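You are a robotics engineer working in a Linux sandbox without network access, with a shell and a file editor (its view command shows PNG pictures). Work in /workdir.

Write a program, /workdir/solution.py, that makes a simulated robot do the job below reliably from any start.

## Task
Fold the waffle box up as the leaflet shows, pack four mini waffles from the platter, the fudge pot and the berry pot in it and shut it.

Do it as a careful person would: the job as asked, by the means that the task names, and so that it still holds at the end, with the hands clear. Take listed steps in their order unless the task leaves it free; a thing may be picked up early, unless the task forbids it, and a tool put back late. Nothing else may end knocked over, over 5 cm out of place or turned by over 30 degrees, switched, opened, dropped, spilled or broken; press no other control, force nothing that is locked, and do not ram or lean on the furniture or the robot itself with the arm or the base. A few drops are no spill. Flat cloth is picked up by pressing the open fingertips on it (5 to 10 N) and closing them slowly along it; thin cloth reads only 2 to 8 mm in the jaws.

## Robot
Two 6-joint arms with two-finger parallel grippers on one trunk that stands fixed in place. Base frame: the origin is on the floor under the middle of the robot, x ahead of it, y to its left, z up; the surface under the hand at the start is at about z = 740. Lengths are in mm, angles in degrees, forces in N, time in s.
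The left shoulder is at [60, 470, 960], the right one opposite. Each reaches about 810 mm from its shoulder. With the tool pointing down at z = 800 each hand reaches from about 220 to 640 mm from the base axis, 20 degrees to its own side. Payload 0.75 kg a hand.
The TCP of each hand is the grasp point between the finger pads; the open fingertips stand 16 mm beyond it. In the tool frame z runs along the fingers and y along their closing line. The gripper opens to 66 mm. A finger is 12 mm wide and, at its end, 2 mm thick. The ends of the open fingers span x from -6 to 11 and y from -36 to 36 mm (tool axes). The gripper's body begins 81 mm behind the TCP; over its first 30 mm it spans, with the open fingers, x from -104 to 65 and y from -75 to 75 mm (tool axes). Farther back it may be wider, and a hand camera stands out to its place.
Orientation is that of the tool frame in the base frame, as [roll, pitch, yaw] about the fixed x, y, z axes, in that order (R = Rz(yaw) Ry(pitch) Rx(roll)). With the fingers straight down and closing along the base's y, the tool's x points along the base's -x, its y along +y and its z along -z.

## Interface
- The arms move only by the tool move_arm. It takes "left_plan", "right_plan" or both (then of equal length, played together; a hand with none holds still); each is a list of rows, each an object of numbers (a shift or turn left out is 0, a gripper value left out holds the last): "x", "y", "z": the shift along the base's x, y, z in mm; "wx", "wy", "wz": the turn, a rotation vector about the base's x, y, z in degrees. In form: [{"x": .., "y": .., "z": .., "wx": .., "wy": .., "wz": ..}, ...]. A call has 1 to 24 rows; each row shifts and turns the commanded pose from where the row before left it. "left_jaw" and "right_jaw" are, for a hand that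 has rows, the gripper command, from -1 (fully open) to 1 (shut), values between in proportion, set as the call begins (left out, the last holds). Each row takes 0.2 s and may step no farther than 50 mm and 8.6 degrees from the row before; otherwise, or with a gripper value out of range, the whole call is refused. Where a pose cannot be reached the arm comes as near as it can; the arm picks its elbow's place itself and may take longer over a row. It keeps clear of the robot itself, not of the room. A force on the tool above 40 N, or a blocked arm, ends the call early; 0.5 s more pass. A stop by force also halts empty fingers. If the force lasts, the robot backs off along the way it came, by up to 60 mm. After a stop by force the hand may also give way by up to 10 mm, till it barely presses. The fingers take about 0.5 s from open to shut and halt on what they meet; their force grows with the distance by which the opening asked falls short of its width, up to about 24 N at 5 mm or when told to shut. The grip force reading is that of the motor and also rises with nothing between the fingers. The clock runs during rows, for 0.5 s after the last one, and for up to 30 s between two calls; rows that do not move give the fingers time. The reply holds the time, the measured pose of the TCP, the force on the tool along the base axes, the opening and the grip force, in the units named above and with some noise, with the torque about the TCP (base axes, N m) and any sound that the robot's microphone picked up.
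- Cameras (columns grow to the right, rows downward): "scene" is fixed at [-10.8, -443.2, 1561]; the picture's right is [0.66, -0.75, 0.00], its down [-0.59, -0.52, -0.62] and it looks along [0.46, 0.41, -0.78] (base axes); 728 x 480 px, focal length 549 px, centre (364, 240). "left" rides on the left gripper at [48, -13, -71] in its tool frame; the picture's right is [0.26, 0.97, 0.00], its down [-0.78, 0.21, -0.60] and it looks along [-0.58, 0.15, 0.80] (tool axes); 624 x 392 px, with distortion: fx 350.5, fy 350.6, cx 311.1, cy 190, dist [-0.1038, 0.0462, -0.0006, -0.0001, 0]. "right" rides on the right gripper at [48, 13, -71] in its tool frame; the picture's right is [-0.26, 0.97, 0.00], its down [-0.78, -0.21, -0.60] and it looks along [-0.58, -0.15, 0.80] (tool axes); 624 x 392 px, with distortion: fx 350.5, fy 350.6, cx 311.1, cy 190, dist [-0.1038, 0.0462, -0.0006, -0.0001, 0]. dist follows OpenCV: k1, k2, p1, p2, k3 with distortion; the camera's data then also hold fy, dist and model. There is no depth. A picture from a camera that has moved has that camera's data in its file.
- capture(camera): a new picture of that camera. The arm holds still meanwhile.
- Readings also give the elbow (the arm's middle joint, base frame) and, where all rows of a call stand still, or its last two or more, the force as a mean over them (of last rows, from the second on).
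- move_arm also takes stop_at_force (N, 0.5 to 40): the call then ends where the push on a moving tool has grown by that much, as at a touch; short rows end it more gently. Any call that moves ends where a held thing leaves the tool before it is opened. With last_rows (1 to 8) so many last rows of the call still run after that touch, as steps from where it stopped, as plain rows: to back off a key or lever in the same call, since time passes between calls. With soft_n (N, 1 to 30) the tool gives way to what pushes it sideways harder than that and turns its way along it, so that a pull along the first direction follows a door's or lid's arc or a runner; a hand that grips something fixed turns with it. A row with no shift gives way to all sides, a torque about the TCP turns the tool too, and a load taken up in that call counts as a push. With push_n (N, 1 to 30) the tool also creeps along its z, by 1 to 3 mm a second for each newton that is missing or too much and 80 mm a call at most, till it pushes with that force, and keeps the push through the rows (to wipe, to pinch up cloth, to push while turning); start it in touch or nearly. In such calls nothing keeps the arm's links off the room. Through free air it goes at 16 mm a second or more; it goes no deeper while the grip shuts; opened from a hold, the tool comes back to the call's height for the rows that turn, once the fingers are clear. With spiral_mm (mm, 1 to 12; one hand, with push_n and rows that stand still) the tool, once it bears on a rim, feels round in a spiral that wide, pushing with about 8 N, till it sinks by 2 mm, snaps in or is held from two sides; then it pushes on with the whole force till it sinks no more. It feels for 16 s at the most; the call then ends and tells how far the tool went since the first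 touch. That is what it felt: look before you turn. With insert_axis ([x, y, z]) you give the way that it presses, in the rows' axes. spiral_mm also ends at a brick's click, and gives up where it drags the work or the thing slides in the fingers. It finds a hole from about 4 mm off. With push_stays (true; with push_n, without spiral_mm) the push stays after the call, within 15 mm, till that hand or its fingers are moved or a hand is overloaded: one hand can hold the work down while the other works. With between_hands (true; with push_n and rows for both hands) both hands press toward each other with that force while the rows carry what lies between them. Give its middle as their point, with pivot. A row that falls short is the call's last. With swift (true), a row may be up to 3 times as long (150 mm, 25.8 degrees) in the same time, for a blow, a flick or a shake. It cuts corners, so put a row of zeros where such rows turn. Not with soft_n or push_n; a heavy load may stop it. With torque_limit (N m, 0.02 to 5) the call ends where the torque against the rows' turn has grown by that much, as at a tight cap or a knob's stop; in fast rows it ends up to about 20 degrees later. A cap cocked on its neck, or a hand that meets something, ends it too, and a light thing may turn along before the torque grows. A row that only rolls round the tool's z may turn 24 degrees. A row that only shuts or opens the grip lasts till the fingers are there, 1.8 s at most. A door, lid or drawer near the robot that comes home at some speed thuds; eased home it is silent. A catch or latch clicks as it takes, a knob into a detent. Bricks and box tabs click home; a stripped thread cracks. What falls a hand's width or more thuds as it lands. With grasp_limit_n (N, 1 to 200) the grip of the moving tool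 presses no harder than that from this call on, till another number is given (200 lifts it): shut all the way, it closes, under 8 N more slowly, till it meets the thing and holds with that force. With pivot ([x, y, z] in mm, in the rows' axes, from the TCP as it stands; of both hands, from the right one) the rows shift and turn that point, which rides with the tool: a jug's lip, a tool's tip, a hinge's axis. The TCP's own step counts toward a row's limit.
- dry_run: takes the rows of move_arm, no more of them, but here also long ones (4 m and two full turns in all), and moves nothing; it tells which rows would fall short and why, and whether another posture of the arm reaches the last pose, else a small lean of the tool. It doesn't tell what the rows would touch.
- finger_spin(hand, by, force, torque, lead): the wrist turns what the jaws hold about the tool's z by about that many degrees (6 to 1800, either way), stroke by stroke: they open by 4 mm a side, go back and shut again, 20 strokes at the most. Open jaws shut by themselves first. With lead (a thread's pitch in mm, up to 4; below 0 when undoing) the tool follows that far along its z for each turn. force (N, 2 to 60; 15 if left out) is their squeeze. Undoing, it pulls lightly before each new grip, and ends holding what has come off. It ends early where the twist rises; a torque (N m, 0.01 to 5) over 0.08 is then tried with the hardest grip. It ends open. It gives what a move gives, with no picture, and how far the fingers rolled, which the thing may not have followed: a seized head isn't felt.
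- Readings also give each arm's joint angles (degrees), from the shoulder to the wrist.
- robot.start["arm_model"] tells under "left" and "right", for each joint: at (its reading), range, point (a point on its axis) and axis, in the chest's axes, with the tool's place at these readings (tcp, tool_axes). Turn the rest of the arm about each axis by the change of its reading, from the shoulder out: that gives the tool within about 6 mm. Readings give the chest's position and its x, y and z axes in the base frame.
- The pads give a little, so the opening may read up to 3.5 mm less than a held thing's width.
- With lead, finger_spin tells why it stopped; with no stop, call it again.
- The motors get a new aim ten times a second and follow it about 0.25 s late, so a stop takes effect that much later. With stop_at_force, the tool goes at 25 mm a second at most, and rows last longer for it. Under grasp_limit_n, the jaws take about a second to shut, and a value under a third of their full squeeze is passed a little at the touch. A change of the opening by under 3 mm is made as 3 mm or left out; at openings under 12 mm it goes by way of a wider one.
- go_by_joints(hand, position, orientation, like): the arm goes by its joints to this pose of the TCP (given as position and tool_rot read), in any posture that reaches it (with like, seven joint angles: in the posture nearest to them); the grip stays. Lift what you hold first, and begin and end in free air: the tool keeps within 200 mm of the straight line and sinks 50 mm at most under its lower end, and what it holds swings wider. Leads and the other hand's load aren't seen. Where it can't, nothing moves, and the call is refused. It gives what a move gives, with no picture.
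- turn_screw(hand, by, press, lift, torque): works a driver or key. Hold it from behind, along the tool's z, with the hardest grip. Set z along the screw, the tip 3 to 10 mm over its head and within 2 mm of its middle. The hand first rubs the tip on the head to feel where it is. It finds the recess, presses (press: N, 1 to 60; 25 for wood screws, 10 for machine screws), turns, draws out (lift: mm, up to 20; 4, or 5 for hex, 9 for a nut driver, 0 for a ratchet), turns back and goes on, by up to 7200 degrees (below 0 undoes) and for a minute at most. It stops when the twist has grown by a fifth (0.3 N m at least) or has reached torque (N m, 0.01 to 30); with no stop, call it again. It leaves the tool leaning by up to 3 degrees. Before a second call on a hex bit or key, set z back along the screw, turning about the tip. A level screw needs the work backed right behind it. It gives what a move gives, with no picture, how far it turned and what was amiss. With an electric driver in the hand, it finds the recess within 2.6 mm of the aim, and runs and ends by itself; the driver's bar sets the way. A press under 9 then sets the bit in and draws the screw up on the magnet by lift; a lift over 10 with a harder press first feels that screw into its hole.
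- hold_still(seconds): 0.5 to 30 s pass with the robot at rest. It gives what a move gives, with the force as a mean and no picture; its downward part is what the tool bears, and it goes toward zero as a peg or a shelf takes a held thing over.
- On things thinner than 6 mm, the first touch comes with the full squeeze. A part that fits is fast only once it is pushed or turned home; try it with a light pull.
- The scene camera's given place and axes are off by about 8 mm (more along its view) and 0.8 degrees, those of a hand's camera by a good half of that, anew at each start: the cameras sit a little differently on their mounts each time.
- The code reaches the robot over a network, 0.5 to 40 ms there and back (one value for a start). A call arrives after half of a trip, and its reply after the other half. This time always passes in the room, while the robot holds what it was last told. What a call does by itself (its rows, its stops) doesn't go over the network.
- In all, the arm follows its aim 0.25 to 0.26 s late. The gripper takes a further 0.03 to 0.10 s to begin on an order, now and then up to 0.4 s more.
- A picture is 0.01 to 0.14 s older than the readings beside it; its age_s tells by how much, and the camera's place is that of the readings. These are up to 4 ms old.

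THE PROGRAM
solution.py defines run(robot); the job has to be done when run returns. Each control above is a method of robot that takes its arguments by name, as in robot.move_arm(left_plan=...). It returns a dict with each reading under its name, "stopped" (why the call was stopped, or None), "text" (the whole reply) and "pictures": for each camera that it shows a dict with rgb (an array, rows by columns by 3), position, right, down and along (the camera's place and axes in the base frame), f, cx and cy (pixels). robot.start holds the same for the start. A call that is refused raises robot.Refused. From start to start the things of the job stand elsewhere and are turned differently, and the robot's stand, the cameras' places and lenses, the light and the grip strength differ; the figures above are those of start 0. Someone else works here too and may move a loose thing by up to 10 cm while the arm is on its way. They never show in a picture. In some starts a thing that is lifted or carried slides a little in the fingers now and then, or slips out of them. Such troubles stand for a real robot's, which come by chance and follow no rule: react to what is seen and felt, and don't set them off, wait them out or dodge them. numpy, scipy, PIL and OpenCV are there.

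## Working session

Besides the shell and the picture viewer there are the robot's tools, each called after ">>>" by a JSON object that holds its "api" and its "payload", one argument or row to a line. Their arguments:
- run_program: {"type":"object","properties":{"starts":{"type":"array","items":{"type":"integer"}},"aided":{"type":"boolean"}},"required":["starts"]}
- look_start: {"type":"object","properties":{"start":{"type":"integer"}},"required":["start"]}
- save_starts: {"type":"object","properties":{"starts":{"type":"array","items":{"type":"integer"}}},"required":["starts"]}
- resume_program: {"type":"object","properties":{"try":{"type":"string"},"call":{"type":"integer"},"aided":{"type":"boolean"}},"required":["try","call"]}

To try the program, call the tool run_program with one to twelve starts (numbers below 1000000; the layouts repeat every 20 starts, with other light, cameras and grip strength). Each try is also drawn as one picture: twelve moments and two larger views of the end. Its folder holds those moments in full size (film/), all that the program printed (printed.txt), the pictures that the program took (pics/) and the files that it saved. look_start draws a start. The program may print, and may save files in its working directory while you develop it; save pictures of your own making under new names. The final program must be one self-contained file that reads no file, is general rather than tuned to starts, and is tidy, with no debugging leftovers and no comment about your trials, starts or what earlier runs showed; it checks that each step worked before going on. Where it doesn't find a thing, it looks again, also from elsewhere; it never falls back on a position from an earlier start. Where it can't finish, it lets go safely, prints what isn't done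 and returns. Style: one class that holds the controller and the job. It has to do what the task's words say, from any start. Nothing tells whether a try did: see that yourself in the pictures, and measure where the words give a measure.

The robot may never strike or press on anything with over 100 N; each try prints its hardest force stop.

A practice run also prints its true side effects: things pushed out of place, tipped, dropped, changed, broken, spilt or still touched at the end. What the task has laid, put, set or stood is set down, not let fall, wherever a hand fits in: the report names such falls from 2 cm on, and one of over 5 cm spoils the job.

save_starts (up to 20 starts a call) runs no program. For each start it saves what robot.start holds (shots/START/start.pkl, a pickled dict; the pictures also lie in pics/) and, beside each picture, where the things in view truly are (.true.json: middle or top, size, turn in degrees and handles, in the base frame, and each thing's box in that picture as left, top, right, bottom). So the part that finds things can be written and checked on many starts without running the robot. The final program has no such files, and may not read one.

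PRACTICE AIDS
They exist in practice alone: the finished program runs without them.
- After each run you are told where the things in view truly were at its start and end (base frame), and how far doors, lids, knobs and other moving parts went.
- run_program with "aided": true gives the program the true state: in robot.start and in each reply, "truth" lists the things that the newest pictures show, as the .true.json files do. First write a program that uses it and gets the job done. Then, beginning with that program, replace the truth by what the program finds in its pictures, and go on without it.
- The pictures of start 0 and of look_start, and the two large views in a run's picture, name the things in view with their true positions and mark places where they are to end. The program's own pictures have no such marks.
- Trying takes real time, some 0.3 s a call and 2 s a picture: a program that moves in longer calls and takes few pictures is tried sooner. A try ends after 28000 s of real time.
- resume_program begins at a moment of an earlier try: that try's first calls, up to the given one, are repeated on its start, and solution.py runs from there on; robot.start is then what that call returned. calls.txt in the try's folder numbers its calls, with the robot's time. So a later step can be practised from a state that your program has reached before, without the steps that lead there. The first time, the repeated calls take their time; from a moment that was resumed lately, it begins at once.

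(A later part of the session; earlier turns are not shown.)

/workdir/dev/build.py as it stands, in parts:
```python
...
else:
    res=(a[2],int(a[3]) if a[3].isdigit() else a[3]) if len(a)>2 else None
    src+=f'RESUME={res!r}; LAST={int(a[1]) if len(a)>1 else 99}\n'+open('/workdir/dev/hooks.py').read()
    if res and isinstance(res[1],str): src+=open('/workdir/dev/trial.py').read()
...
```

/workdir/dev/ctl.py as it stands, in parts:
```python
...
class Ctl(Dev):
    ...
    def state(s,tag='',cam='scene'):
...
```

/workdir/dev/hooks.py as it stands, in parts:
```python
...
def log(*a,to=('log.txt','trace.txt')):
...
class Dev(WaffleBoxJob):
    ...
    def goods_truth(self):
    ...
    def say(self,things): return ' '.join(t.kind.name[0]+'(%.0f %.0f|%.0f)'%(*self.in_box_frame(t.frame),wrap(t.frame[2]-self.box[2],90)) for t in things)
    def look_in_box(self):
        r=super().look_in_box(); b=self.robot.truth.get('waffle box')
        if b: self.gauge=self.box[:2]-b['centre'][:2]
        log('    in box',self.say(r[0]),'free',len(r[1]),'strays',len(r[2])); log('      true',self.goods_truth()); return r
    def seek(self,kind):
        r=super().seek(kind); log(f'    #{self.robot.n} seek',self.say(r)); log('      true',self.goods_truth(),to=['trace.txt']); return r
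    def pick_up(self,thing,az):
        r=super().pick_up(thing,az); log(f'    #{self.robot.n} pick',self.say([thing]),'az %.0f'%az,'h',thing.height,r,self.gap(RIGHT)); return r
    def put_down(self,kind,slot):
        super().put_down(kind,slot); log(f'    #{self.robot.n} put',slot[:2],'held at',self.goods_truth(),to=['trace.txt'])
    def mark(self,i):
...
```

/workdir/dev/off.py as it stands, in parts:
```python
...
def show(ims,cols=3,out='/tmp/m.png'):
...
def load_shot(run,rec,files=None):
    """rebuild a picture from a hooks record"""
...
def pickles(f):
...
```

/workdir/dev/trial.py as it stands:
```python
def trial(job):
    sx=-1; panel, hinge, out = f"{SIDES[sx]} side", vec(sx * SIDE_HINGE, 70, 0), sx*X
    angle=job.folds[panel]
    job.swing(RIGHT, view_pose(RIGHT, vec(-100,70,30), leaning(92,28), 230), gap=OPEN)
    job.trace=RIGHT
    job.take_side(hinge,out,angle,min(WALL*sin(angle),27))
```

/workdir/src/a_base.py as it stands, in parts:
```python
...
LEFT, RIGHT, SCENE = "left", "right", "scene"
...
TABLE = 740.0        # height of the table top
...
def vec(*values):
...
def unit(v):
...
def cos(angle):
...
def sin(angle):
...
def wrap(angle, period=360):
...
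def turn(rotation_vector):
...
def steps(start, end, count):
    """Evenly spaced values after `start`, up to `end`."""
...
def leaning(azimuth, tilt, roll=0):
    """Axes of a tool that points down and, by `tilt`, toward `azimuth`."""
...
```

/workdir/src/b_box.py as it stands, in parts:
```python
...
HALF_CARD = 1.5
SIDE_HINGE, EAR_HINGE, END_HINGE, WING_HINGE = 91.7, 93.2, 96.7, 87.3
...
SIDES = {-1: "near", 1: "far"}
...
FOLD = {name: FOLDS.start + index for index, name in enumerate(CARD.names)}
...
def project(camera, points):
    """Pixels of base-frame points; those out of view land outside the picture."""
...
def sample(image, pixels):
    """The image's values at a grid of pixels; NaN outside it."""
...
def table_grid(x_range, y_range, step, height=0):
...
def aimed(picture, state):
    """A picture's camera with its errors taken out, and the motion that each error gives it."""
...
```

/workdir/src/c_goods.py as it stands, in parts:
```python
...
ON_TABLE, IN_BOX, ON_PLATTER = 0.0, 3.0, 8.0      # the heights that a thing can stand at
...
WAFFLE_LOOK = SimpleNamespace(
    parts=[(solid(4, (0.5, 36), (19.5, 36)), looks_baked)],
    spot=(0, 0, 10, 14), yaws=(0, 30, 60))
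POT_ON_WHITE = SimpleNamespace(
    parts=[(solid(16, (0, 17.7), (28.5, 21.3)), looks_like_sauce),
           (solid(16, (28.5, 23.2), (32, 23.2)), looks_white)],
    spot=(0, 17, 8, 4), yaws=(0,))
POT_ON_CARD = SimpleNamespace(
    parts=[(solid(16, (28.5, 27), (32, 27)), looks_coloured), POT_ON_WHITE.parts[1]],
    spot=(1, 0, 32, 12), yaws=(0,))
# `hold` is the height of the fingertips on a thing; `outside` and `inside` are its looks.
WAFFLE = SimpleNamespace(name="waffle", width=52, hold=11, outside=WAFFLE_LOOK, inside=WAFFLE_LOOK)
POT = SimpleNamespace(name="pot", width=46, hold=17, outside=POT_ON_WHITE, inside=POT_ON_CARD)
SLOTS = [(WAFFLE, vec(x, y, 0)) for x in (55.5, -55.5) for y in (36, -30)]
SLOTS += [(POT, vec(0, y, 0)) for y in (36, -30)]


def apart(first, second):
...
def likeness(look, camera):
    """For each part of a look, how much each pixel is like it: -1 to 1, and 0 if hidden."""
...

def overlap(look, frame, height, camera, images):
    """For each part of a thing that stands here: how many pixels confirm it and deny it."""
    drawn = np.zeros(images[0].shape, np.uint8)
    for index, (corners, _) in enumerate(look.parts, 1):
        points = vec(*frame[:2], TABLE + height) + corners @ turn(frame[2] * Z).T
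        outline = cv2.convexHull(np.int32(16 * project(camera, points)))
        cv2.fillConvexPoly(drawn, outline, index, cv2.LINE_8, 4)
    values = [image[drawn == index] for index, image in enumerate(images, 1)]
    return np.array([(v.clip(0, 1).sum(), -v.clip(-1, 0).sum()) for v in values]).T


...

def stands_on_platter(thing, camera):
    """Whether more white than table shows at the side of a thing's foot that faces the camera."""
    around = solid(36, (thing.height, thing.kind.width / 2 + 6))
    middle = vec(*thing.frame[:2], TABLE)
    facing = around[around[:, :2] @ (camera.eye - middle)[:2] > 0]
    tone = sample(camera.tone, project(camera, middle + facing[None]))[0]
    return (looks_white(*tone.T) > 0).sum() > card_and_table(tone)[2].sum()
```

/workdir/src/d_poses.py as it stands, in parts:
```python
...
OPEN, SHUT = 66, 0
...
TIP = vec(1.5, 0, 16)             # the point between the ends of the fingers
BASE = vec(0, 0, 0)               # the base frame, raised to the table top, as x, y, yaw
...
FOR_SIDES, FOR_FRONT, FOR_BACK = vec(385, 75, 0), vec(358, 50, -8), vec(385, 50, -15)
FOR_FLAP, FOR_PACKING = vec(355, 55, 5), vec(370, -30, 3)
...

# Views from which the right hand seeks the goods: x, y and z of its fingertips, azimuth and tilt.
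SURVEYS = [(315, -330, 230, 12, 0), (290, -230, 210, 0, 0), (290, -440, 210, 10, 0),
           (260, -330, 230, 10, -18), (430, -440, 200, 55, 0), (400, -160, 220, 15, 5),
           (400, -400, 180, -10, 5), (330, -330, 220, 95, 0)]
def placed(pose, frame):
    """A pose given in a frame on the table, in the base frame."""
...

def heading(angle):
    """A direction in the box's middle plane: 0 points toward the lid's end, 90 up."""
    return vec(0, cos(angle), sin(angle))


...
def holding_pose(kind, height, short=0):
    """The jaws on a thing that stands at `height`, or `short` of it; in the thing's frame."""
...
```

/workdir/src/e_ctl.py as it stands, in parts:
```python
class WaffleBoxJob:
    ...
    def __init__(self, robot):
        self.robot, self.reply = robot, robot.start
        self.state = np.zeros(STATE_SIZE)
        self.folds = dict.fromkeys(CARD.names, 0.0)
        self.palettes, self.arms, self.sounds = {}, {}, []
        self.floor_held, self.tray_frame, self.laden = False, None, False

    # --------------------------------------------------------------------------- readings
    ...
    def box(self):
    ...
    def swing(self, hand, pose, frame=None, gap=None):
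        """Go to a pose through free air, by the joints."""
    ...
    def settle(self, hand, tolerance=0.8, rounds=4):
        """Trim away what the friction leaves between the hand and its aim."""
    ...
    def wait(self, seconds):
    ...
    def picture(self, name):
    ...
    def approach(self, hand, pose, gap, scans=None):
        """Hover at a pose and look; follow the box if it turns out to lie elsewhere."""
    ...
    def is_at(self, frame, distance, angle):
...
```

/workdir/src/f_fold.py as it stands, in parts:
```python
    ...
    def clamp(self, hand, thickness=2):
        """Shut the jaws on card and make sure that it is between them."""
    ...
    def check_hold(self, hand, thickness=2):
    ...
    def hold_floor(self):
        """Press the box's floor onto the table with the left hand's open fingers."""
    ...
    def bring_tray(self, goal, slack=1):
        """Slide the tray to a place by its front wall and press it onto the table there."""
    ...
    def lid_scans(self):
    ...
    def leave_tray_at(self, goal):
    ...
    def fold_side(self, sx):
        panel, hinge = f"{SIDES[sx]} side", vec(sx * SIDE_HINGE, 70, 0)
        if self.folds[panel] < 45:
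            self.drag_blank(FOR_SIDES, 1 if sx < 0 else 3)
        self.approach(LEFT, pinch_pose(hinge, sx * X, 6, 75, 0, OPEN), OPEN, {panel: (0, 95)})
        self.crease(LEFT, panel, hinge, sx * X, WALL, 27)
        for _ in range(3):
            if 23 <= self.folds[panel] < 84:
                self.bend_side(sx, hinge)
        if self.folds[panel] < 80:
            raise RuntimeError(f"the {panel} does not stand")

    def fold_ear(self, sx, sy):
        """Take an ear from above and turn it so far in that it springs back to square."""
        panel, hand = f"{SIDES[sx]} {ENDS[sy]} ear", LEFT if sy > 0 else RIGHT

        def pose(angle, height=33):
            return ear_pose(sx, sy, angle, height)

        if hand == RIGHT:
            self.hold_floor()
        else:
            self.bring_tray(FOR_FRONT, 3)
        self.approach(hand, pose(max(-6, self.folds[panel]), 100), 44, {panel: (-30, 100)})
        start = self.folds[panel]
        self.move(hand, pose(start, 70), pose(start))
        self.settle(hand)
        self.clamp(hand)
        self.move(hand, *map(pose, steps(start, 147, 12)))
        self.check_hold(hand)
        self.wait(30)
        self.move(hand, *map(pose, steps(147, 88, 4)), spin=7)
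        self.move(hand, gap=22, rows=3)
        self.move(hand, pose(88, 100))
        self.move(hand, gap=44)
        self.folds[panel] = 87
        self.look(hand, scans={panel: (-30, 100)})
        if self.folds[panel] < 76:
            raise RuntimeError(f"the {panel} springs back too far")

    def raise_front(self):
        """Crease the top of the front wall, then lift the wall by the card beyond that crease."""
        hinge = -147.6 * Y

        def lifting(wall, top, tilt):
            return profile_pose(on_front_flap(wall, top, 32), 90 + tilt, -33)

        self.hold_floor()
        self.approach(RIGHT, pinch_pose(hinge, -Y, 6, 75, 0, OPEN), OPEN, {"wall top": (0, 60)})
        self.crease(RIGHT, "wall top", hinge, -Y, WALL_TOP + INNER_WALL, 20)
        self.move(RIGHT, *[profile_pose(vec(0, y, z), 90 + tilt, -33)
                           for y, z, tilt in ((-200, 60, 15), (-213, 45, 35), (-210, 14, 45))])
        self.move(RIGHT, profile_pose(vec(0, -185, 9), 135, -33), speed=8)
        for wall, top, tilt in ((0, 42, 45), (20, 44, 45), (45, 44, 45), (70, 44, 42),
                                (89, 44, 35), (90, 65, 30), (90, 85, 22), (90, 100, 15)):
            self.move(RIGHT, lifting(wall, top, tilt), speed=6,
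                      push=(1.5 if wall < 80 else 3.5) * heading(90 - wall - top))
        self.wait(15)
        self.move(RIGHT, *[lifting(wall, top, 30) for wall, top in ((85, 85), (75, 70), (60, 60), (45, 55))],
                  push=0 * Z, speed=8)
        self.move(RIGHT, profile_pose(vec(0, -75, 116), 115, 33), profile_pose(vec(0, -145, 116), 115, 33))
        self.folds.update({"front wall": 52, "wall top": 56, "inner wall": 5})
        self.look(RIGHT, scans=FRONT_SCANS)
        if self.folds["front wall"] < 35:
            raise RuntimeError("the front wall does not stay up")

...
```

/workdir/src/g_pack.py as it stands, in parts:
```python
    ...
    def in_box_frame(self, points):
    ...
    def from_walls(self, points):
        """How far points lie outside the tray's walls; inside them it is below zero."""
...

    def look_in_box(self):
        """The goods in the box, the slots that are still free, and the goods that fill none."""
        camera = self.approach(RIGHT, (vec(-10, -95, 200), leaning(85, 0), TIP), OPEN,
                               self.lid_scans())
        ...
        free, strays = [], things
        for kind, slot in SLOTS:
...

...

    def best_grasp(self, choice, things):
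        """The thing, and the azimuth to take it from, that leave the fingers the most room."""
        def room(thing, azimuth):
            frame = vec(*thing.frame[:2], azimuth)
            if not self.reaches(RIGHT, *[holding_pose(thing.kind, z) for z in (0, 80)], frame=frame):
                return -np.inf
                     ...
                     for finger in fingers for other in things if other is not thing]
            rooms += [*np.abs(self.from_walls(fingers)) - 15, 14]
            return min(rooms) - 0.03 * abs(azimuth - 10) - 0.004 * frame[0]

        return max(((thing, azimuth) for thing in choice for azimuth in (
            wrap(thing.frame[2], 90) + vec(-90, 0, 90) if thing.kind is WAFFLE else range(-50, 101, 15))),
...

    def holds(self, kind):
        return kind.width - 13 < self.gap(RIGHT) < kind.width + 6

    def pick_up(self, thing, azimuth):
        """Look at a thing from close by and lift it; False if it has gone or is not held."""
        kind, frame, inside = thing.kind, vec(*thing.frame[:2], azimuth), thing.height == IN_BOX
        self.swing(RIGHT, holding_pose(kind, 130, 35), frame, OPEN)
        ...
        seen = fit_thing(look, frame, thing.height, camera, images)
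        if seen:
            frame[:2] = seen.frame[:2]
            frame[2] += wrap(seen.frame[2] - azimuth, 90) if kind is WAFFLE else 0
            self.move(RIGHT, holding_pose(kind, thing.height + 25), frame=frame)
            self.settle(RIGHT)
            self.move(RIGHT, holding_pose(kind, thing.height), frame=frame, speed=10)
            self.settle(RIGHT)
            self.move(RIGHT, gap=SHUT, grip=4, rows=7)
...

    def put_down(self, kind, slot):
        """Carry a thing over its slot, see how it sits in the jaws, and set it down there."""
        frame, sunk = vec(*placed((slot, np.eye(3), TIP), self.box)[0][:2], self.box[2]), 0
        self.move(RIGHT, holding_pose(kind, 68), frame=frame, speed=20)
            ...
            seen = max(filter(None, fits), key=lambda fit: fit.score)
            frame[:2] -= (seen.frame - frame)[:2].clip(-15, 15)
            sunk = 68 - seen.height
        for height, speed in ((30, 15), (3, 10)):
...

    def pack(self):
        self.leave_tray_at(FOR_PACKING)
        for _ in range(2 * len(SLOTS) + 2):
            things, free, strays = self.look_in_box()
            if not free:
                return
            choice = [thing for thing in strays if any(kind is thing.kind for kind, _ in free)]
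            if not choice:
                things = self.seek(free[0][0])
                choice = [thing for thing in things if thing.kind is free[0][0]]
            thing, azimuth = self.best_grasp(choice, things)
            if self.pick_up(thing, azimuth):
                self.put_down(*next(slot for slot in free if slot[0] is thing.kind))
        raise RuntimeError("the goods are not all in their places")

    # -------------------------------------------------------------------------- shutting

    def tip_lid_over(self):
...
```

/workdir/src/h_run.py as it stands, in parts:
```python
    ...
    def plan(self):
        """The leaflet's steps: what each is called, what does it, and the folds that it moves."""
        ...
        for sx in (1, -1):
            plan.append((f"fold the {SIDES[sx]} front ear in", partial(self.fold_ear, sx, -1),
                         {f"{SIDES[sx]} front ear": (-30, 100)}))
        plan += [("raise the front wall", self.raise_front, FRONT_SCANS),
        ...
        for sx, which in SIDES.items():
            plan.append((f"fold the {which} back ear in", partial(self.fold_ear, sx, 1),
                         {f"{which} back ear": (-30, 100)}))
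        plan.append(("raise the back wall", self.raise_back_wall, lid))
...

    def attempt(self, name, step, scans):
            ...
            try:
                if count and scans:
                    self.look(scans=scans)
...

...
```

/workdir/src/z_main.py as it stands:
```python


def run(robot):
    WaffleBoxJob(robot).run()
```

View /tmp/m.png

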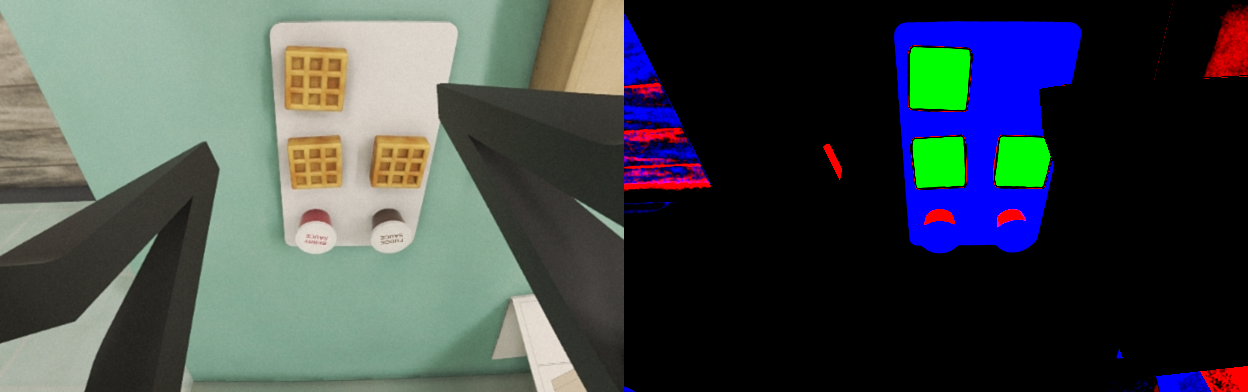

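```bash
cd /workdir && python3 - <<'E'
p='src/c_goods.py'; s=open(p).read()
s=s.replace('''WAFFLE = SimpleNamespace(name="waffle", width=52, hold=11, outside=WAFFLE_LOOK, inside=WAFFLE_LOOK)
POT = SimpleNamespace(name="pot", width=46, hold=17, outside=POT_ON_WHITE, inside=POT_ON_CARD)
SLOTS = [(WAFFLE, vec(x, y, 0)) for x in (55.5, -55.5) for y in (36, -30)]
SLOTS += [(POT, vec(0, y, 0)) for y in (36, -30)]
''','''WAFFLE = SimpleNamespace(name="waffle", width=52, hold=11, outside=WAFFLE_LOOK, inside=WAFFLE_LOOK,
                         slots=[(x, y) for x in (56, -56) for y in (36, -32)])
POT = SimpleNamespace(name="pot", width=46, hold=17, outside=POT_ON_WHITE, inside=POT_ON_CARD,
                      slots=[(0, 36), (0, -32)])
GOODS = (WAFFLE, POT)
''')
old=s[s.index("def overlap("):s.index("def stands_on_platter")]
new='''def silhouette(look, frame, height, camera):
    """For each pixel, which part of a thing that stands here covers it, counted from 1."""
    drawn = np.zeros(camera.tone.shape[:2], np.uint8)
    for index, (corners, _) in enumerate(look.parts, 1):
        points = vec(*frame[:2], TABLE + height) + corners @ turn(frame[2] * Z).T
        outline = cv2.convexHull(np.int32(16 * project(camera, points)))
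        cv2.fillConvexPoly(drawn, outline, index, cv2.LINE_8, 4)
    return drawn


def fit_thing(look, place, height, camera, images, others=()):
    """The thing near `place` that best explains what `others` leave of a picture, or None."""
    def evidence(frame):
        drawn = silhouette(look, frame, height, camera)
        values = [image[drawn == index] for index, image in enumerate(images, 1)]
        return np.array([(v.clip(0, 1).sum(), -v.clip(-1, 0).sum()) for v in values]).T

    def score(frame):
        confirmed, denied = evidence(frame)
        return confirmed[look.spot[0]] - denied.sum()

    for other in others:
        taken = silhouette(look, other.frame, height, camera) > 0
        images = [np.where(taken, -0.2, image) for image in images]
    frame = max((vec(*place[:2], yaw) for yaw in look.yaws), key=score)
    best, moves = score(frame), [X, -X, Y, -Y] + [2 * Z, -2 * Z] * (len(look.yaws) > 1)
    for step in (4, 2, 1, 0.5):
        last = None
        while best != last and apart(frame, place) < 40:
            last = best
            for move in moves:
                if (trial := score(frame + step * move)) > best:
                    best, frame = trial, frame + step * move
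    pixel = np.linalg.norm(vec(*frame[:2], TABLE + height) - camera.eye) / camera.focal[0]
    confirmed, denied = evidence(frame) * pixel ** 2
    if apart(frame, place) > 35 or confirmed.sum() < 1000 or (confirmed < 40 + 1.8 * denied).any():
        return None
    return SimpleNamespace(frame=frame, height=height, score=best * pixel ** 2)


def find_things(kind, camera, inside, wanted):
    """The things of a kind in the box, or outside it, at the places that `wanted` allows."""
    look, height = (kind.inside, IN_BOX) if inside else (kind.outside, ON_PLATTER)
    part, ahead, above, width = look.spot
    things, images = [], likeness(look, camera)
    grid = table_grid((230, 700), (-505, 320), 3, height + above)
    spots = grid + ahead * unit((camera.eye - grid) * (X + Y))
    heat = np.nan_to_num(sample(images[part], project(camera, spots)))
    heat = np.where(wanted(grid), cv2.GaussianBlur(heat, (0, 0), width / 3), -1)
    while heat.max() > 0.1:
        peak = grid[np.unravel_index(heat.argmax(), heat.shape)]
        heat[np.linalg.norm(grid - peak, axis=-1) < 30] = -1
        if thing := fit_thing(look, peak, height, camera, images, things):
            things.append(thing)
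    for _ in range(len(things)):
        place = things.pop(0).frame
        if thing := fit_thing(look, place, height, camera, images, things):
            thing.kind = kind
            things.append(thing)
    return things


'''
s=s.replace(old,new)
open(p,'w').write(s)

p='src/d_poses.py'; s=open(p).read()
s=s.replace('''# Views from which the right hand seeks the goods: x, y and z of its fingertips, azimuth and tilt.
''','''# The right hand's views of the goods: x, y and z of its fingertips, azimuth and tilt.
BOX_VIEWS = [(-45, 15, 170, 0, -14), (-30, -45, 230, 90, -14), (15, -75, 230, 120, -21)]
''')
s=s.replace('''def heading(angle):''','''def ear_angle(sx, sy, camera, state):
    """An ear's fold, from the flutes along its top edge; None if they do not show."""
    angles, radii = np.arange(-30.0, 121), np.arange(8.0, 58)[:, None]
    along = np.stack([-sx * sin(angles), sy * cos(angles), 0 * angles], -1)[:, None]
    edge = radii * along + np.interp(radii, (39.3, 59.2), (48.9, 38.6)) * Z
    edge = edge @ turn(sx * (state[FOLD[f"{SIDES[sx]} side"]] - 90) * Y)
    edge = (edge + vec(sx * SIDE_HINGE, sy * EAR_HINGE, HALF_CARD)) @ turn(-state[2] * Z)
    bright = sample(camera.tone, project(camera, edge + vec(*state[:2], TABLE)))[..., 2]
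    ripple = np.abs(2 * bright[:, 4:-4] - bright[:, 8:] - bright[:, :-8]).clip(0, 0.5)
    ripple = np.convolve(np.nan_to_num(ripple).mean(1), np.ones(3) / 3, "same")
    return angles[ripple.argmax()] if ripple.max() > 0.2 else None


def heading(angle):''')
open(p,'w').write(s)

p='src/f_fold.py'; s=open(p).read()
old=s[s.index("        if hand == RIGHT:\n            self.hold_floor()"):s.index("    def raise_front")]
new='''        def measure(expected):
            camera = self.approach(hand, pose(max(-6, expected), 100), 44)
            seen = ear_angle(sx, sy, camera, self.state)
            self.folds[panel] = expected if seen is None else max(-6, seen)
            return self.folds[panel]

        if hand == RIGHT:
            self.hold_floor()
        else:
            self.bring_tray(FOR_FRONT, 3)
        start = measure(self.folds[panel])
        self.move(hand, pose(start, 70), pose(start))
        self.settle(hand)
        self.folds[panel] = 87 if start < 60 and self.folds[panel] > 20 else 45
        self.clamp(hand)
        self.move(hand, *map(pose, steps(start, 147, 12)))
        self.check_hold(hand)
        self.folds[panel] = 87
        self.wait(30)
        self.move(hand, *map(pose, steps(147, 88, 4)), spin=7)
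        self.move(hand, gap=22, rows=3)
        self.move(hand, pose(88, 100))
        if measure(87) < 78:
            raise RuntimeError(f"the {panel} springs back too far")

'''
new=new.replace("self.folds[panel] = 87 if start < 60 and self.folds[panel] > 20 else 45","self.folds[panel] = (start + 45) % 120")
s=s.replace(old,new)
open(p,'w').write(s)

p='src/h_run.py'; s=open(p).read()
s=s.replace('''            plan.append((f"fold the {SIDES[sx]} front ear in", partial(self.fold_ear, sx, -1),
                         {f"{SIDES[sx]} front ear": (-30, 100)}))''','''            plan.append((f"fold the {SIDES[sx]} front ear in", partial(self.fold_ear, sx, -1), {}))''')
s=s.replace('''            plan.append((f"fold the {which} back ear in", partial(self.fold_ear, sx, 1),
                         {f"{which} back ear": (-30, 100)}))''','''            plan.append((f"fold the {which} back ear in", partial(self.fold_ear, sx, 1), {}))''')
s=s.replace("if count and scans:","if count and scans is not None:")
open(p,'w').write(s)

p='src/g_pack.py'; s=open(p).read()
old=s[s.index("    def look_in_box"):s.index("    def best_grasp")]
new='''    def goods_from(self, camera, inside):
        def wanted(grid):
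            return self.from_walls(grid) < -10 if inside else self.from_walls(grid) > 20

        return [thing for kind in GOODS for thing in find_things(kind, camera, inside, wanted)]

    def look_in_box(self, expected):
        """The goods in the box; if they are not as many as expected, from other places too."""
        sights = []
        for x, y, z, azimuth, tilt in BOX_VIEWS:
            pose = vec(x, y, z), leaning(azimuth, tilt), TIP
            sights.append(self.goods_from(self.approach(RIGHT, pose, OPEN, self.lid_scans()), True))
            if len(sights[-1]) == expected:
                return sights[-1]
        return sorted(sights, key=len)[1]

    def seek(self, kind):
        """Look from one place after another till a thing of this kind shows outside the box."""
        for x, y, z, azimuth, tilt in SURVEYS:
            self.swing(RIGHT, (vec(x, y, z), leaning(azimuth, tilt), TIP), BASE, OPEN)
            things = self.goods_from(aimed(self.picture(RIGHT), self.state), False)
            if any(thing.kind is kind for thing in things):
                return things
        raise RuntimeError(f"no {kind.name} is to be seen")

    def free_place(self, kind, things):
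        """The place nearest to a slot where a thing, and the fingers on it, fit between others."""
        places = table_grid((-58, 59), (-34, 39), 2)[..., :2].reshape(-1, 2)
        room = np.full(len(places), 3.0)
        for thing in things:
            skew = wrap(thing.frame[2] - self.box[2], 90) if thing.kind is WAFFLE else 0
            half = thing.kind.width / 2 * (cos(skew) + abs(sin(skew)))
            between = np.abs(places - self.in_box_frame(thing.frame)) - half
            for extent in (kind.width / 2, vec(10, kind.width / 2 + 9)):
                room = np.minimum(room, (between - extent).max(1))
        cost = np.min([np.linalg.norm(places - slot, axis=1) + index
                       for index, slot in enumerate(kind.slots)], 0) - 3 * room
        best = np.where(room > -1, cost, np.inf).argmin()
        if room[best] <= -1:
            raise RuntimeError(f"the box has no room left for a {kind.name}")
        return vec(*places[best], 0)

'''
s=s.replace(old,new)
s=s.replace('''    def best_grasp(self, choice, things):
        """The thing, and the azimuth to take it from, that leave the fingers the most room."""''','''    def best_grasp(self, kind, things):
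        """The thing, and the azimuth to take it from, that leave the fingers the most room."""''')
s=s.replace("holding_pose(thing.kind, z) for z","holding_pose(kind, z) for z")
s=s.replace("rooms += [*np.abs(self.from_walls(fingers)) - 15, 14]","rooms += [*self.from_walls(fingers) - 15, 14]")
old=s[s.index("        return max(((thing, azimuth) for thing in choice"):s.index("    def holds")]
new='''        def azimuths(thing):
            return wrap(thing.frame[2], 90) + vec(-90, 0, 90) if kind is WAFFLE else range(-50, 101, 15)

        return max(((thing, azimuth) for thing in things if thing.kind is kind
                    for azimuth in azimuths(thing)), key=lambda grasp: room(*grasp))

'''
s=s.replace(old,new)
old=s[s.index("        kind, frame, inside = thing.kind"):s.index("        if seen:")]
new='''        kind, frame = thing.kind, vec(*thing.frame[:2], azimuth)
        self.swing(RIGHT, holding_pose(kind, 130, 35), frame, OPEN)
        self.move(RIGHT, holding_pose(kind, 63, 35), frame=frame)
        camera = aimed(self.picture(RIGHT), self.state)
        if not stands_on_platter(thing, camera):
            thing.height = ON_TABLE
        seen = fit_thing(kind.outside, frame, thing.height, camera, likeness(kind.outside, camera))
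'''
s=s.replace(old,new)
s=s.replace("        if seen:\n            frame[:2] = seen.frame[:2]","        if seen and apart(seen.frame, frame) < 15:\n            frame[:2] = seen.frame[:2]")
s=s.replace('''            frame[:2] -= (seen.frame - frame)[:2].clip(-15, 15)
''','''            ahead = turn(frame[2] * Z)[:, 0]
            frame -= np.clip((seen.frame - frame) @ ahead, -15, 15) * ahead
''')
old=s[s.index("    def pack(self):"):s.index("    # -------------------------------------------------------------------------- shutting")]
new='''    def pack(self):
        self.leave_tray_at(FOR_PACKING)
        for _ in range(14):
            packed = self.look_in_box(self.packed)
            self.packed = len(packed)
            lacking = [kind for kind in GOODS
                       if sum(thing.kind is kind for thing in packed) < len(kind.slots)]
            if not lacking:
                return
            kind = lacking[0]
            place = self.free_place(kind, packed)
            if self.pick_up(*self.best_grasp(kind, self.seek(kind))):
                self.put_down(kind, place)
                self.packed += 1
        raise RuntimeError("the goods are not all in the box")

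'''
s=s.replace(old,new)
open(p,'w').write(s)
p='src/e_ctl.py'; s=open(p).read()
s=s.replace("        self.floor_held, self.tray_frame, self.laden = False, None, False\n","        self.floor_held, self.tray_frame, self.laden, self.packed = False, None, False, 0\n")
open(p,'w').write(s)
p='dev/hooks.py'; s=open(p).read()
s=s.replace('''    def look_in_box(self):
        r=super().look_in_box(); b''','''    def look_in_box(self,n):
        r=super().look_in_box(n); b''').replace("self.say(r[0]),'free',len(r[1]),'strays',len(r[2]))","self.say(r))")
s=s.replace("    def put_down(self,kind,slot):\n        super().put_down(kind,slot); log(f'    #{self.robot.n} put',slot[:2],'held at',self.goods_truth(),to=['trace.txt'])",
"    def put_down(self,kind,slot):\n        super().put_down(kind,slot); log(f'    #{self.robot.n} put',slot[:2],'held at',self.goods_truth(),to=['trace.txt']); log('    put',slot[:2],to=['log.txt'])")
open(p,'w').write(s)
E
cat > dev/p5.py <<'E'
from off import *
def things_of(run,r,inside):
    p=load_shot(run,r); st=r['state']; cam=aimed(p,st); B=turn(st[2]*Z)[:2,:2]
    inb=lambda q:(q[...,:2]-st[:2])@B; fw=lambda g:np.abs(inb(g)).max(-1)-SIDE_HINGE
    t0=time.time(); T=[t for k in GOODS for t in find_things(k,cam,inside,(lambda g:fw(g)<-10) if inside else (lambda g:fw(g)>20))]
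    b=[t for t in r['truth'] if t['name']=='waffle box']; g=st[:2]-b[0]['centre'][:2] if b else 0
    print(r['n'],'%.1fs'%(time.time()-t0),' '.join(t.kind.name[0]+'(%.0f %.0f|%.0f s%d)'%(*inb(t.frame),wrap(t.frame[2]-st[2],90),t.score) for t in T))
    print('    true',' '.join(t['name'][0]+'(%.0f %.0f %.0f)'%(*inb(vec(*t['centre'][:2])+g),t['centre'][2]-740) for t in r['truth'] if ('mini' in t['name'] or 'pot' in t['name']) and (fw(vec(*t['centre']))<0)==inside))
if __name__=='__main__':
    run=sys.argv[1]
    for r in pickles(f'/workdir/runs/{run}/shots.pkl'):
        if r['name']=='right' and r['n']>int(sys.argv[2]) and r['by'] in('look','seek'): things_of(run,r,r['by']=='look')
E
python3 dev/p5.py 095_start2 570 | head -24
```

```text
575 0.1s w(53 36|-1 s2493)
    true m(54 37 13)
577 0.3s w(79 -224|-7 s2494) w(72 -309|-4 s2326) w(-15 -301|-10 s2838) p(162 -234|-4 s329) p(154 -317|-4 s381)
    true m(-11 -299 18) m(74 -307 18) f(167 -232 24) b(160 -315 24) m(82 -223 18)
611 0.3s w(52 -26|0 s2827) w(53 34|-3 s2571)
    true m(54 37 13) m(54 -25 13)
627 0.3s w(64 -29|1 s2667) w(54 26|-5 s1988)
    true m(43 32 10) m(51 -28 13)
629 0.2s w(55 -225|-10 s2411) w(46 -311|-5 s2339) p(140 -240|-6 s341) p(128 -322|-6 s371)
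    true m(49 -309 18) m(59 -225 18) f(145 -237 24) b(134 -320 24)
658 0.3s w(75 47|0 s1469) w(58 -30|-3 s2540) w(52 21|-6 s879)
    true m(44 23 10) m(50 -31 13) m(62 39 27)
660 0.2s w(48 -225|-10 s2316) p(131 -239|-6 s295) p(120 -323|-6 s349)
    true m(51 -226 18) f(136 -238 24) b(126 -321 24)
697 0.3s w(65 45|2 s2812) w(49 -29|-6 s2987) w(-56 41|0 s1058)
    true m(43 23 10) m(50 -31 13) m(62 39 27) m(-54 41 13)
713 0.4s w(64 52|-2 s1633) w(32 -34|10 s2250) w(-56 40|2 s1063) w(42 25|-8 s1145)
    true m(42 26 10) m(34 -34 10) m(61 43 27) m(-55 41 13)
731 0.3s w(64 50|-2 s1389) w(42 25|-4 s1235) w(19 -58|19 s2352) w(-56 40|0 s1108)
    true m(43 26 10) m(21 -54 10) m(62 44 27) m(-54 41 13)
768 0.3s w(54 35|44 s2895) w(56 -33|-2 s2719) w(-55 41|0 s1223)
    true m(43 27 10) m(57 -33 10) m(62 44 27) m(-54 41 13)
805 0.1s 
    true m(29 -53 10) m(-34 -57 10) m(45 -65 27)
```

```bash
cd /workdir && python3 - <<'E'
p='src/g_pack.py'; s=open(p).read()
old=s[s.index("        frame, sunk = vec(*placed("):s.index("        self.settle(RIGHT)\n        camera = aimed(self.picture(RIGHT), self.state)\n        images")]
new='''        for _ in range(3):
            before, sunk = self.box, 0
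            frame = before + turn(before[2] * Z) @ slot
            self.move(RIGHT, holding_pose(kind, 68), frame=frame, speed=20)
            self.look(scans=self.lid_scans())
            if self.is_at(before, 5, 3):
                break
'''
s=s.replace(old,new)
open(p,'w').write(s)
E
python3 dev/build.py dev 99 094_start2 13
```

```text
resume call 530
1753 lines
```

>>> {"api": "resume_program", "payload": {
  "try": "094_start2",
  "call": 530,
  "aided": true
}}

```text
start 2: the program ran to its end; ended at 1524 s after 295 calls; force stops 0; side effects: wx waffle broken; picture: runs/098_start2/film.png
truly, at the start (base frame, mm): waffle box middle [441.0, 104.0, 741.0], turned -8.0 degrees; mini waffle middle [466.0, -248.0, 758.0], turned -94.0 degrees; waffle box inside top [441.0, 106.0, 743.0], turned -8.0 degrees; mini waffle middle [378.0, -329.0, 758.0], turned -95.0 degrees; mini waffle middle [464.0, -332.0, 758.0], turned -89.0 degrees; mini waffle middle [381.0, -245.0, 758.0], turned -90.0 degrees; fudge pot middle [552.0, -251.0, 764.0], turned -83.0 degrees; berry pot middle [550.0, -335.0, 764.0], turned -103.0 degrees; platter middle [464.0, -290.0, 744.0], turned -92.0 degrees; waffle box left front ear middle [307.0, 0.0, 741.0], turned to -0.0 degrees (shut 90.0, open 0.0); waffle box left side middle [325.0, 121.0, 741.0], turned to 0.0 degrees (shut 90.0, open 0.0); waffle box front wall middle [423.0, -17.0, 741.0], turned to -0.0 degrees (shut 90.0, open 0.0); waffle box wall top middle [419.0, -45.0, 741.0], turned to -0.0 degrees (shut 90.0, open 0.0); waffle box inner wall middle [415.0, -74.0, 741.0], turned to 0.0 degrees (shut 90.0, open 0.0); waffle box left back ear middle [342.0, 241.0, 741.0], turned to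 0.0 degrees (shut 90.0, open 0.0); waffle box right front ear middle [539.0, -34.0, 741.0], turned to -0.0 degrees (shut 90.0, open 0.0)
truly, at the end (base frame, mm): waffle box wall top middle [381.0, -127.0, 793.0], turned to 88.5 degrees (shut 90.0, open 0.0); waffle box lid flap middle [381.0, -119.0, 786.0], turned to 90.1 degrees (shut 90.0, open 0.0); waffle box front wall middle [382.0, -131.0, 767.0], turned to 89.4 degrees (shut 90.0, open 0.0); waffle box back wall middle [363.0, 63.0, 767.0], turned to 87.2 degrees (shut 90.0, open 0.0); waffle box inner wall middle [381.0, -124.0, 768.0], turned to 90.7 degrees (shut 90.0, open 0.0); platter middle [464.0, -290.0, 744.0], turned -92.0 degrees; waffle box lid middle [372.0, -27.0, 800.0], turned to 88.3 degrees (shut 90.0, open 0.0); waffle box right lid wing middle [459.0, -23.0, 780.0], turned to 89.6 degrees (shut 90.0, open 0.0); waffle box left lid wing middle [286.0, -40.0, 780.0], turned to 89.6 degrees (shut 90.0, open 0.0); waffle box right side middle [464.0, -26.0, 767.0], turned to 89.5 degrees (shut 90.0, open 0.0); waffle box left side middle [282.0, -43.0, 767.0], turned to 90.2 degrees (shut 90.0, open 0.0); waffle box leaflet middle [794.0, 176.0, 873.0], turned -83.0 degrees
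truly, parts that move: waffle box left front ear turns from 90 (shut) to 0 (open) degrees: -0 at the start, -0 to 89.6 on the way, 89.6 at the end; waffle box left side turns from 90 (shut) to 0 (open) degrees: 0 at the start, 0 to 90.3 on the way, 90.2 at the end; waffle box front wall turns from 90 (shut) to 0 (open) degrees: -0 at the start, -0 to 90 on the way, 89.4 at the end; waffle box wall top turns from 90 (shut) to 0 (open) degrees: -0 at the start, -0 to 89.5 on the way, 88.5 at the end; waffle box inner wall turns from 90 (shut) to 0 (open) degrees: 0 at the start, 0 to 91.1 on the way, 90.7 at the end; waffle box left back ear turns from 90 (shut) to 0 (open) degrees: 0 at the start, 0 to 90.1 on the way, 90 at the end; waffle box right front ear turns from 90 (shut) to 0 (open) degrees: -0 at the start, -0 to 89.6 on the way, 89.6 at the end; waffle box lid flap turns from 90 (shut) to 0 (open) degrees: 60.8 at the start, 60.2 to 91.3 on the way, 90.1 at the end
done
```

```bash
cd /workdir; cut -c1-170 runs/098_start2/log.txt | grep -v -E "seek|look  " | head -60
```

```text
== 13 #530 t0 pack the waffles and the pots
  #534 t1174 look l (368 -30 3) d(-2.7 0.2 -0.6|1) 213:6
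  #541 t1180 look r (368 -30 3) d(-2.9 -0.9 -0.5|0) bw=37/39 265:9
    in box 
      true m(82 -224 18|-7 0) m(-11 -300 18|-8 0) m(74 -308 18|-2 0) m(-3 -216 18|-3 0) f(167 -233 24|4 0) b(160 -316 24|-16 0)
    #557 pick w(-6 -215|-2) az 1 h 8.0 True 45.9
    put [56. 36.]
  #580 t1220 look r (368 -30 3) d(-2.9 -1.3 -0.5|0) 265:8
    in box w(53 38|2)
      true m(53 38 13|1 0) m(-11 -300 18|-8 0) m(74 -308 18|-2 0) f(167 -233 24|4 0) b(160 -316 24|-16 0) m(81 -224 18|-7 0)
    #594 pick w(-15 -300|-9) az -6 h 8.0 True 42.2
    put [ 56. -32.]
  #613 t1255 look r (368 -30 3) d(-2.9 -1.0 -0.5|0) 265:7
    in box w(55 -32|1) w(53 37|1)
      true m(53 38 13|1 0) m(55 -31 13|1 0) m(74 -308 18|-2 0) m(82 -224 18|-7 0) f(167 -233 24|4 0) b(160 -316 24|-16 0)
    #629 pick w(71 -309|-3) az 0 h 8.0 True 45.9
    put [-56.  36.]
  #650 t1294 look r (368 -30 3) d(-2.9 -0.9 -0.5|0) 262:7
    in box w(54 -31|-1) w(53 38|1) w(-61 38|-3)
      true m(53 38 13|1 0) m(55 -31 13|1 0) m(-58 37 13|1 0) m(82 -224 18|-7 0) f(167 -233 24|4 0) b(160 -316 24|-16 0)
    #667 pick w(76 -224|-7) az -4 h 8.0 True 44.8
    put [-56. -32.]
  #685 t1331 look r (368 -30 3) d(-2.9 -0.8 -0.5|0) 261:7
    in box w(55 -32|1) w(53 38|2) w(-62 -33|1) w(-61 38|-3)
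      true m(53 38 13|1 0) m(55 -31 13|1 0) m(-58 37 13|1 0) m(-60 -33 13|1 0) f(167 -233 24|4 0) b(160 -316 24|-16 0)
    #701 pick p(153 -317|-3) az 10 h 8.0 True 44.0
    put [ 0. 36.]
  #724 t1372 look r (368 -30 3) d(-3.0 -0.9 -0.5|0) 261:7
    in box w(54 -31|1) w(53 38|3) w(-62 -33|-0) w(-62 39|-1) p(-3 38|-3)
      true m(53 38 13|1 0) m(55 -31 13|1 0) m(-58 37 13|1 0) m(-60 -33 13|1 0) f(167 -233 24|4 0) b(-2 38 19|-23 0)
  #741 STOP stopped in row 5 (right hand): the held thing left the tool; the commanded pose 
    #743 pick p(162 -234|-3) az 10 h 8.0 False 0.0
  #746 t1398 look r (368 -30 3) d(-3.0 -0.9 -0.5|0) 266:8
    in box w(55 -32|1) w(53 38|4) w(-63 -34|-0) w(-62 38|-3) p(-3 38|-3)
      true m(53 38 13|1 0) m(55 -31 13|1 0) m(-58 37 13|1 0) m(-60 -33 13|1 0) f(165 -246 24|-24 0) b(-2 38 19|-23 0)
    #763 pick p(160 -248|-3) az 10 h 8.0 True 45.1
    put [  0. -32.]
  #781 t1435 look r (368 -30 3) d(-2.9 -1.1 -0.5|0) 266:7
  #784 t1439 look r (368 -30 3) d(-3.2 -1.2 -0.6|0) 255:7
    in box w(55 38|-1) w(56 -30|1) w(-62 -33|3) w(-61 38|1) p(-2 38|-3) p(0 -30|-3)
      true m(53 38 13|1 0) m(55 -31 13|1 0) m(-58 36 13|1 0) m(-60 -34 13|1 0) f(1 -31 19|-31 0) b(-2 38 19|-23 0)
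== 14 #784 t1439 shut the box
  #787 t1444 look r (368 -30 3) d(-3.0 -0.8 -0.5|0) 274:20
  #805 t1469 look r (367 -36 4) d(-3.1 -0.1 -0.4|0) bw=90/90 lid=60/60 207:9
  #824 t1523 look lr (370 -35 5) d(-3.2 -1.5 0.2|0) flap=90/88 bw=87/86 lid=88/91 226:29
== 15 #824 end
  #825 peek end None N=90 F=90 Nw=90 Fw=90 flap=90 fw=89 top=88 in=91 bw=87 lid=88
```

```bash
cd /workdir && grep -E "pick_up|put_down" runs/098_start2/trace.txt | awk '{for(i=1;i<=NF;i++) if($i=="g" && $(i+1)<58) printf "%s:%s/%s ",$1,$(i+1),$(i+2)}' | cut -c1-1500; echo; sed -n '/#58[5-9] /,/#59[4] pick/p' runs/098_start2/trace.txt | cut -c1-120; sed -n '/== 14/,$p' runs/098_start2/trace.txt | cut -c1-130
```

```text
#556:45.9/3 #557:45.9/2 #558:45.9/3 #560:45.9/3 #561:45.9/3 #562:45.9/2 #563:45.9/3 #565:45.9/2 #566:45.9/2 #567:45.9/3 #568:45.9/3 #569:45.9/2 #570:45.9/3 #571:45.9/2 #572:45.9/3 #573:45.9/3 #574:45.9/3 #575:45.9/2 #593:41.4/4 #594:42.2/5 #595:42.2/5 #598:42.2/5 #599:42.2/5 #600:42.2/6 #601:42.2/5 #602:42.2/5 #603:42.2/5 #604:42.2/5 #605:42.2/6 #606:42.2/4 #607:42.2/5 #608:42.2/5 #628:45.9/2 #629:45.9/3 #630:45.9/3 #632:45.9/3 #633:45.9/3 #635:45.9/2 #636:45.9/3 #637:45.9/3 #638:45.9/3 #639:45.9/3 #640:45.9/2 #641:45.9/3 #642:45.9/3 #643:45.9/3 #644:45.9/2 #645:45.9/2 #666:44.8/3 #667:44.8/3 #668:44.8/3 #670:44.8/3 #671:44.8/3 #673:44.8/3 #674:44.8/3 #675:44.8/3 #676:44.8/4 #677:44.8/3 #678:44.8/3 #679:44.8/3 #680:44.8/3 #700:44.0/4 #701:44.0/4 #702:44.0/5 #704:44.0/4 #705:44.0/4 #706:44.0/5 #707:44.0/4 #709:44.0/5 #710:44.0/4 #711:44.0/5 #712:44.0/4 #713:44.0/4 #714:44.0/4 #715:44.0/4 #716:44.0/4 #717:44.0/4 #718:44.0/5 #719:44.0/4 #720:54.0/0 #721:54.0/0 #740:45.1/5 #743:0.0/26 #762:45.1/5 #763:45.1/6 #764:45.1/6 #766:45.1/5 #768:45.1/6 #769:45.1/6 #770:45.1/6 #771:45.1/6 #772:45.1/5 #773:45.1/5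 #774:45.1/6 #775:45.1/5 #776:45.1/5 #777:54.4/0 #778:54.4/0 

    #586 pick_up:1461 r -9.4,-265.5,42.4 -19.0,-330.6,42.8 g 65.9 0 F -2,-1,2 lag 1,-1,2
    #587 pick_up:1462 r -7.9,-265.9,43.1 -17.7,-331.1,43.1 g 65.9 0 F 1,1,-2 lag -1,-1,1
    #588 pick_up:1462 r -7.0,-265.6,45.9 -16.7,-330.8,45.6 g 65.9 0 F 4,2,-2 lag -2,-1,-1
    #589 pick_up:1462 r -9.9,-266.6,44.1 -19.2,-331.8,44.0 g 65.9 0 F 2,0,1 lag 1,0,0
    #590 pick_up:1462 r -10.4,-266.9,42.5 -19.5,-332.2,42.7 g 65.9 0 F -3,-2,2 lag 2,0,2
    #591 pick_up:1463 r -8.2,-267.5,19.3 -18.0,-332.7,19.5 g 65.9 0 F 1,0,2 lag -0,1,0
    #592 pick_up:1464 r -8.2,-265.9,19.4 -17.9,-331.1,19.1 g 65.9 0 F 1,0,-2 lag -0,-1,0
    #593 pick_up:1465 r -7.5,-278.5,20.9 -14.0,-319.4,20.5 g 41.4 4 F 2,1,0 lag -3,-0,-1
    #594 pick_up:1469 r -8.9,-279.2,79.0 -15.3,-320.9,79.0 g 42.2 5 F 1,-1,-3 lag -1,1,1
== 14 #784 t1439 shut the box
    #785 approach:991 r 3.1,-122.9,148.9 2.9,-176.7,111.0 g 65.9 0 F 5,1,-1 lag -3,-0,0
  #787 t1444 look r (368 -30 3) d(-3.0 -0.8 -0.5|0) 274:20
    #788 tip_lid_over:1523 r 0.3,-120.7,23.9 g 0.0 26 F -3,-1,2 lag -0,-1,1
    #789 tip_lid_over:1524 r 0.5,-101.2,24.9 g 0.0 25 F -3,-2,1 lag -0,1,0
    #790 tip_lid_over:1525 r 1.1,-99.3,25.0 g 0.0 26 F 2,0,-3 lag -1,-1,0
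    #791 tip_lid_over:1525 r 0.6,-99.4,25.1 g 0.0 26 F 2,1,-3 lag -1,-1,-0
    #792 tip_lid_over:1525 r 0.4,-99.4,25.9 g 0.0 25 F 3,3,-3 lag -0,-1,-1
    #793 tip_lid_over:1525 r -0.6,-101.1,25.4 g 0.0 26 F 2,1,-4 lag 1,1,-0
    #794 tip_lid_over:1527 l 2.0,431.0,187.8 2.0,380.5,230.1 g 65.9 0 F 2,1,2 lag -2,-0,-0
    #795 tip_lid_over:1528 l 1.7,284.2,45.9 1.3,267.1,109.5 g 65.9 0 F -2,1,0 lag -1,-1,-1
    #796 tip_lid_over:1530 l 1.7,129.3,48.5 2.1,98.4,106.7 g 65.9 0 F -3,3,2 lag -2,-0,-0
    #797 tip_lid_over:1532 l 3.1,116.7,37.0 3.8,85.7,95.2 g 65.9 0 F -3,4,3 lag -3,-3,1
    #798 tip_lid_over:1533 l 4.9,103.0,34.9 5.3,72.1,93.1 g 65.9 0 F -2,7,3 lag -5,-5,0
    #799 tip_lid_over:1534 l 4.5,102.9,33.8 5.6,52.4,76.2 g 65.9 0 F -1,3,3 lag -5,-5,1
    #800 tip_lid_over:1535 l 2.1,99.0,35.0 1.6,48.5,77.3 g 65.9 0 F -2,4,2 lag -2,-1,0
    #801 tip_lid_over:1535 l 0.5,97.6,35.1 -0.1,47.1,77.5 g 65.9 0 F -0,4,3 lag -0,1,-0
    #802 tip_lid_over:1536 r 0.5,-170.9,130.4 g 0.0 26 F -0,-0,-3 lag -0,1,-0
    #803 tip_lid_over:1537 r 1.1,-144.0,150.6 0.7,-198.1,113.0 g 65.9 0 F 1,-0,-2 lag -1,1,-2
  #805 t1469 look r (367 -36 4) d(-3.1 -0.1 -0.4|0) bw=90/90 lid=60/60 207:9
    #806 tuck_flap_in:1549 r -0.4,-44.6,163.4 -0.4,-83.2,152.8 g 40.0 0 F -4,-3,-0 lag 0,-2,3
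    #807 tuck_flap_in:1550 r 0.5,-46.9,164.6 0.4,-85.5,154.4 g 40.0 0 F -0,1,-2 lag -0,0,1
    #808 tuck_flap_in:1550 r 1.1,-46.8,165.9 1.0,-85.4,155.5 g 40.0 0 F 1,2,-2 lag -1,0,0
    #809 tuck_flap_in:1550 r 1.3,-45.2,169.1 1.1,-83.7,158.2 g 40.0 0 F 5,4,0 lag -1,-1,-3
    #810 tuck_flap_in:1550 r -0.9,-47.0,165.8 -1.0,-85.5,155.0 g 40.0 0 F -0,0,2 lag 1,0,1
    #812 tuck_flap_in:1551 r 5.1,-53.4,86.5 4.8,-85.7,63.0 g 40.0 2 F 1,-2,2 lag -5,3,-2
    #813 tuck_flap_in:1552 r 2.2,-53.9,72.2 2.2,-93.5,72.1 g 39.6 0 F -3,-5,2 lag -2,1,-2
    #814 tuck_flap_in:1554 r 3.5,-53.3,62.5 3.7,-92.2,62.4 g 38.9 0 F -3,-5,14 lag -4,-0,-8
    #815 tuck_flap_in:1555 r 3.3,-53.5,60.2 3.5,-93.1,60.1 g 39.6 0 F -0,-1,16 lag -3,0,-6
    #817 lift_off:1065 r 4.2,-52.0,60.9 4.4,-91.2,60.4 g 39.2 0 F -1,-1,5 lag -4,-1,-7
    #818 lift_off:1066 r -0.7,-51.7,113.6 -0.8,-91.3,113.7 g 39.6 0 F 1,0,-2 lag 1,-2,0
    #819 shut:1563 l -4.2,110.7,44.6 -5.6,60.1,86.8 g 65.9 0 F 2,-3,-3 lag 5,4,1
    #820 shut:1564 l 1.8,187.7,131.2 1.4,137.4,173.7 g 65.9 0 F 3,-4,-2 lag -2,2,-1
    #821 shut:1565 r 2.1,-159.8,145.7 2.4,-219.6,118.0 g 65.9 0 F 5,2,-1 lag -2,-0,-2
  #824 t1523 look lr (370 -35 5) d(-3.2 -1.5 0.2|0) flap=90/88 bw=87/86 lid=88/91 226:29
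== 15 #824 end
  #825 peek end None N=90 F=90 Nw=90 Fw=90 flap=90 fw=89 top=88 in=91 bw=87 lid=88
```

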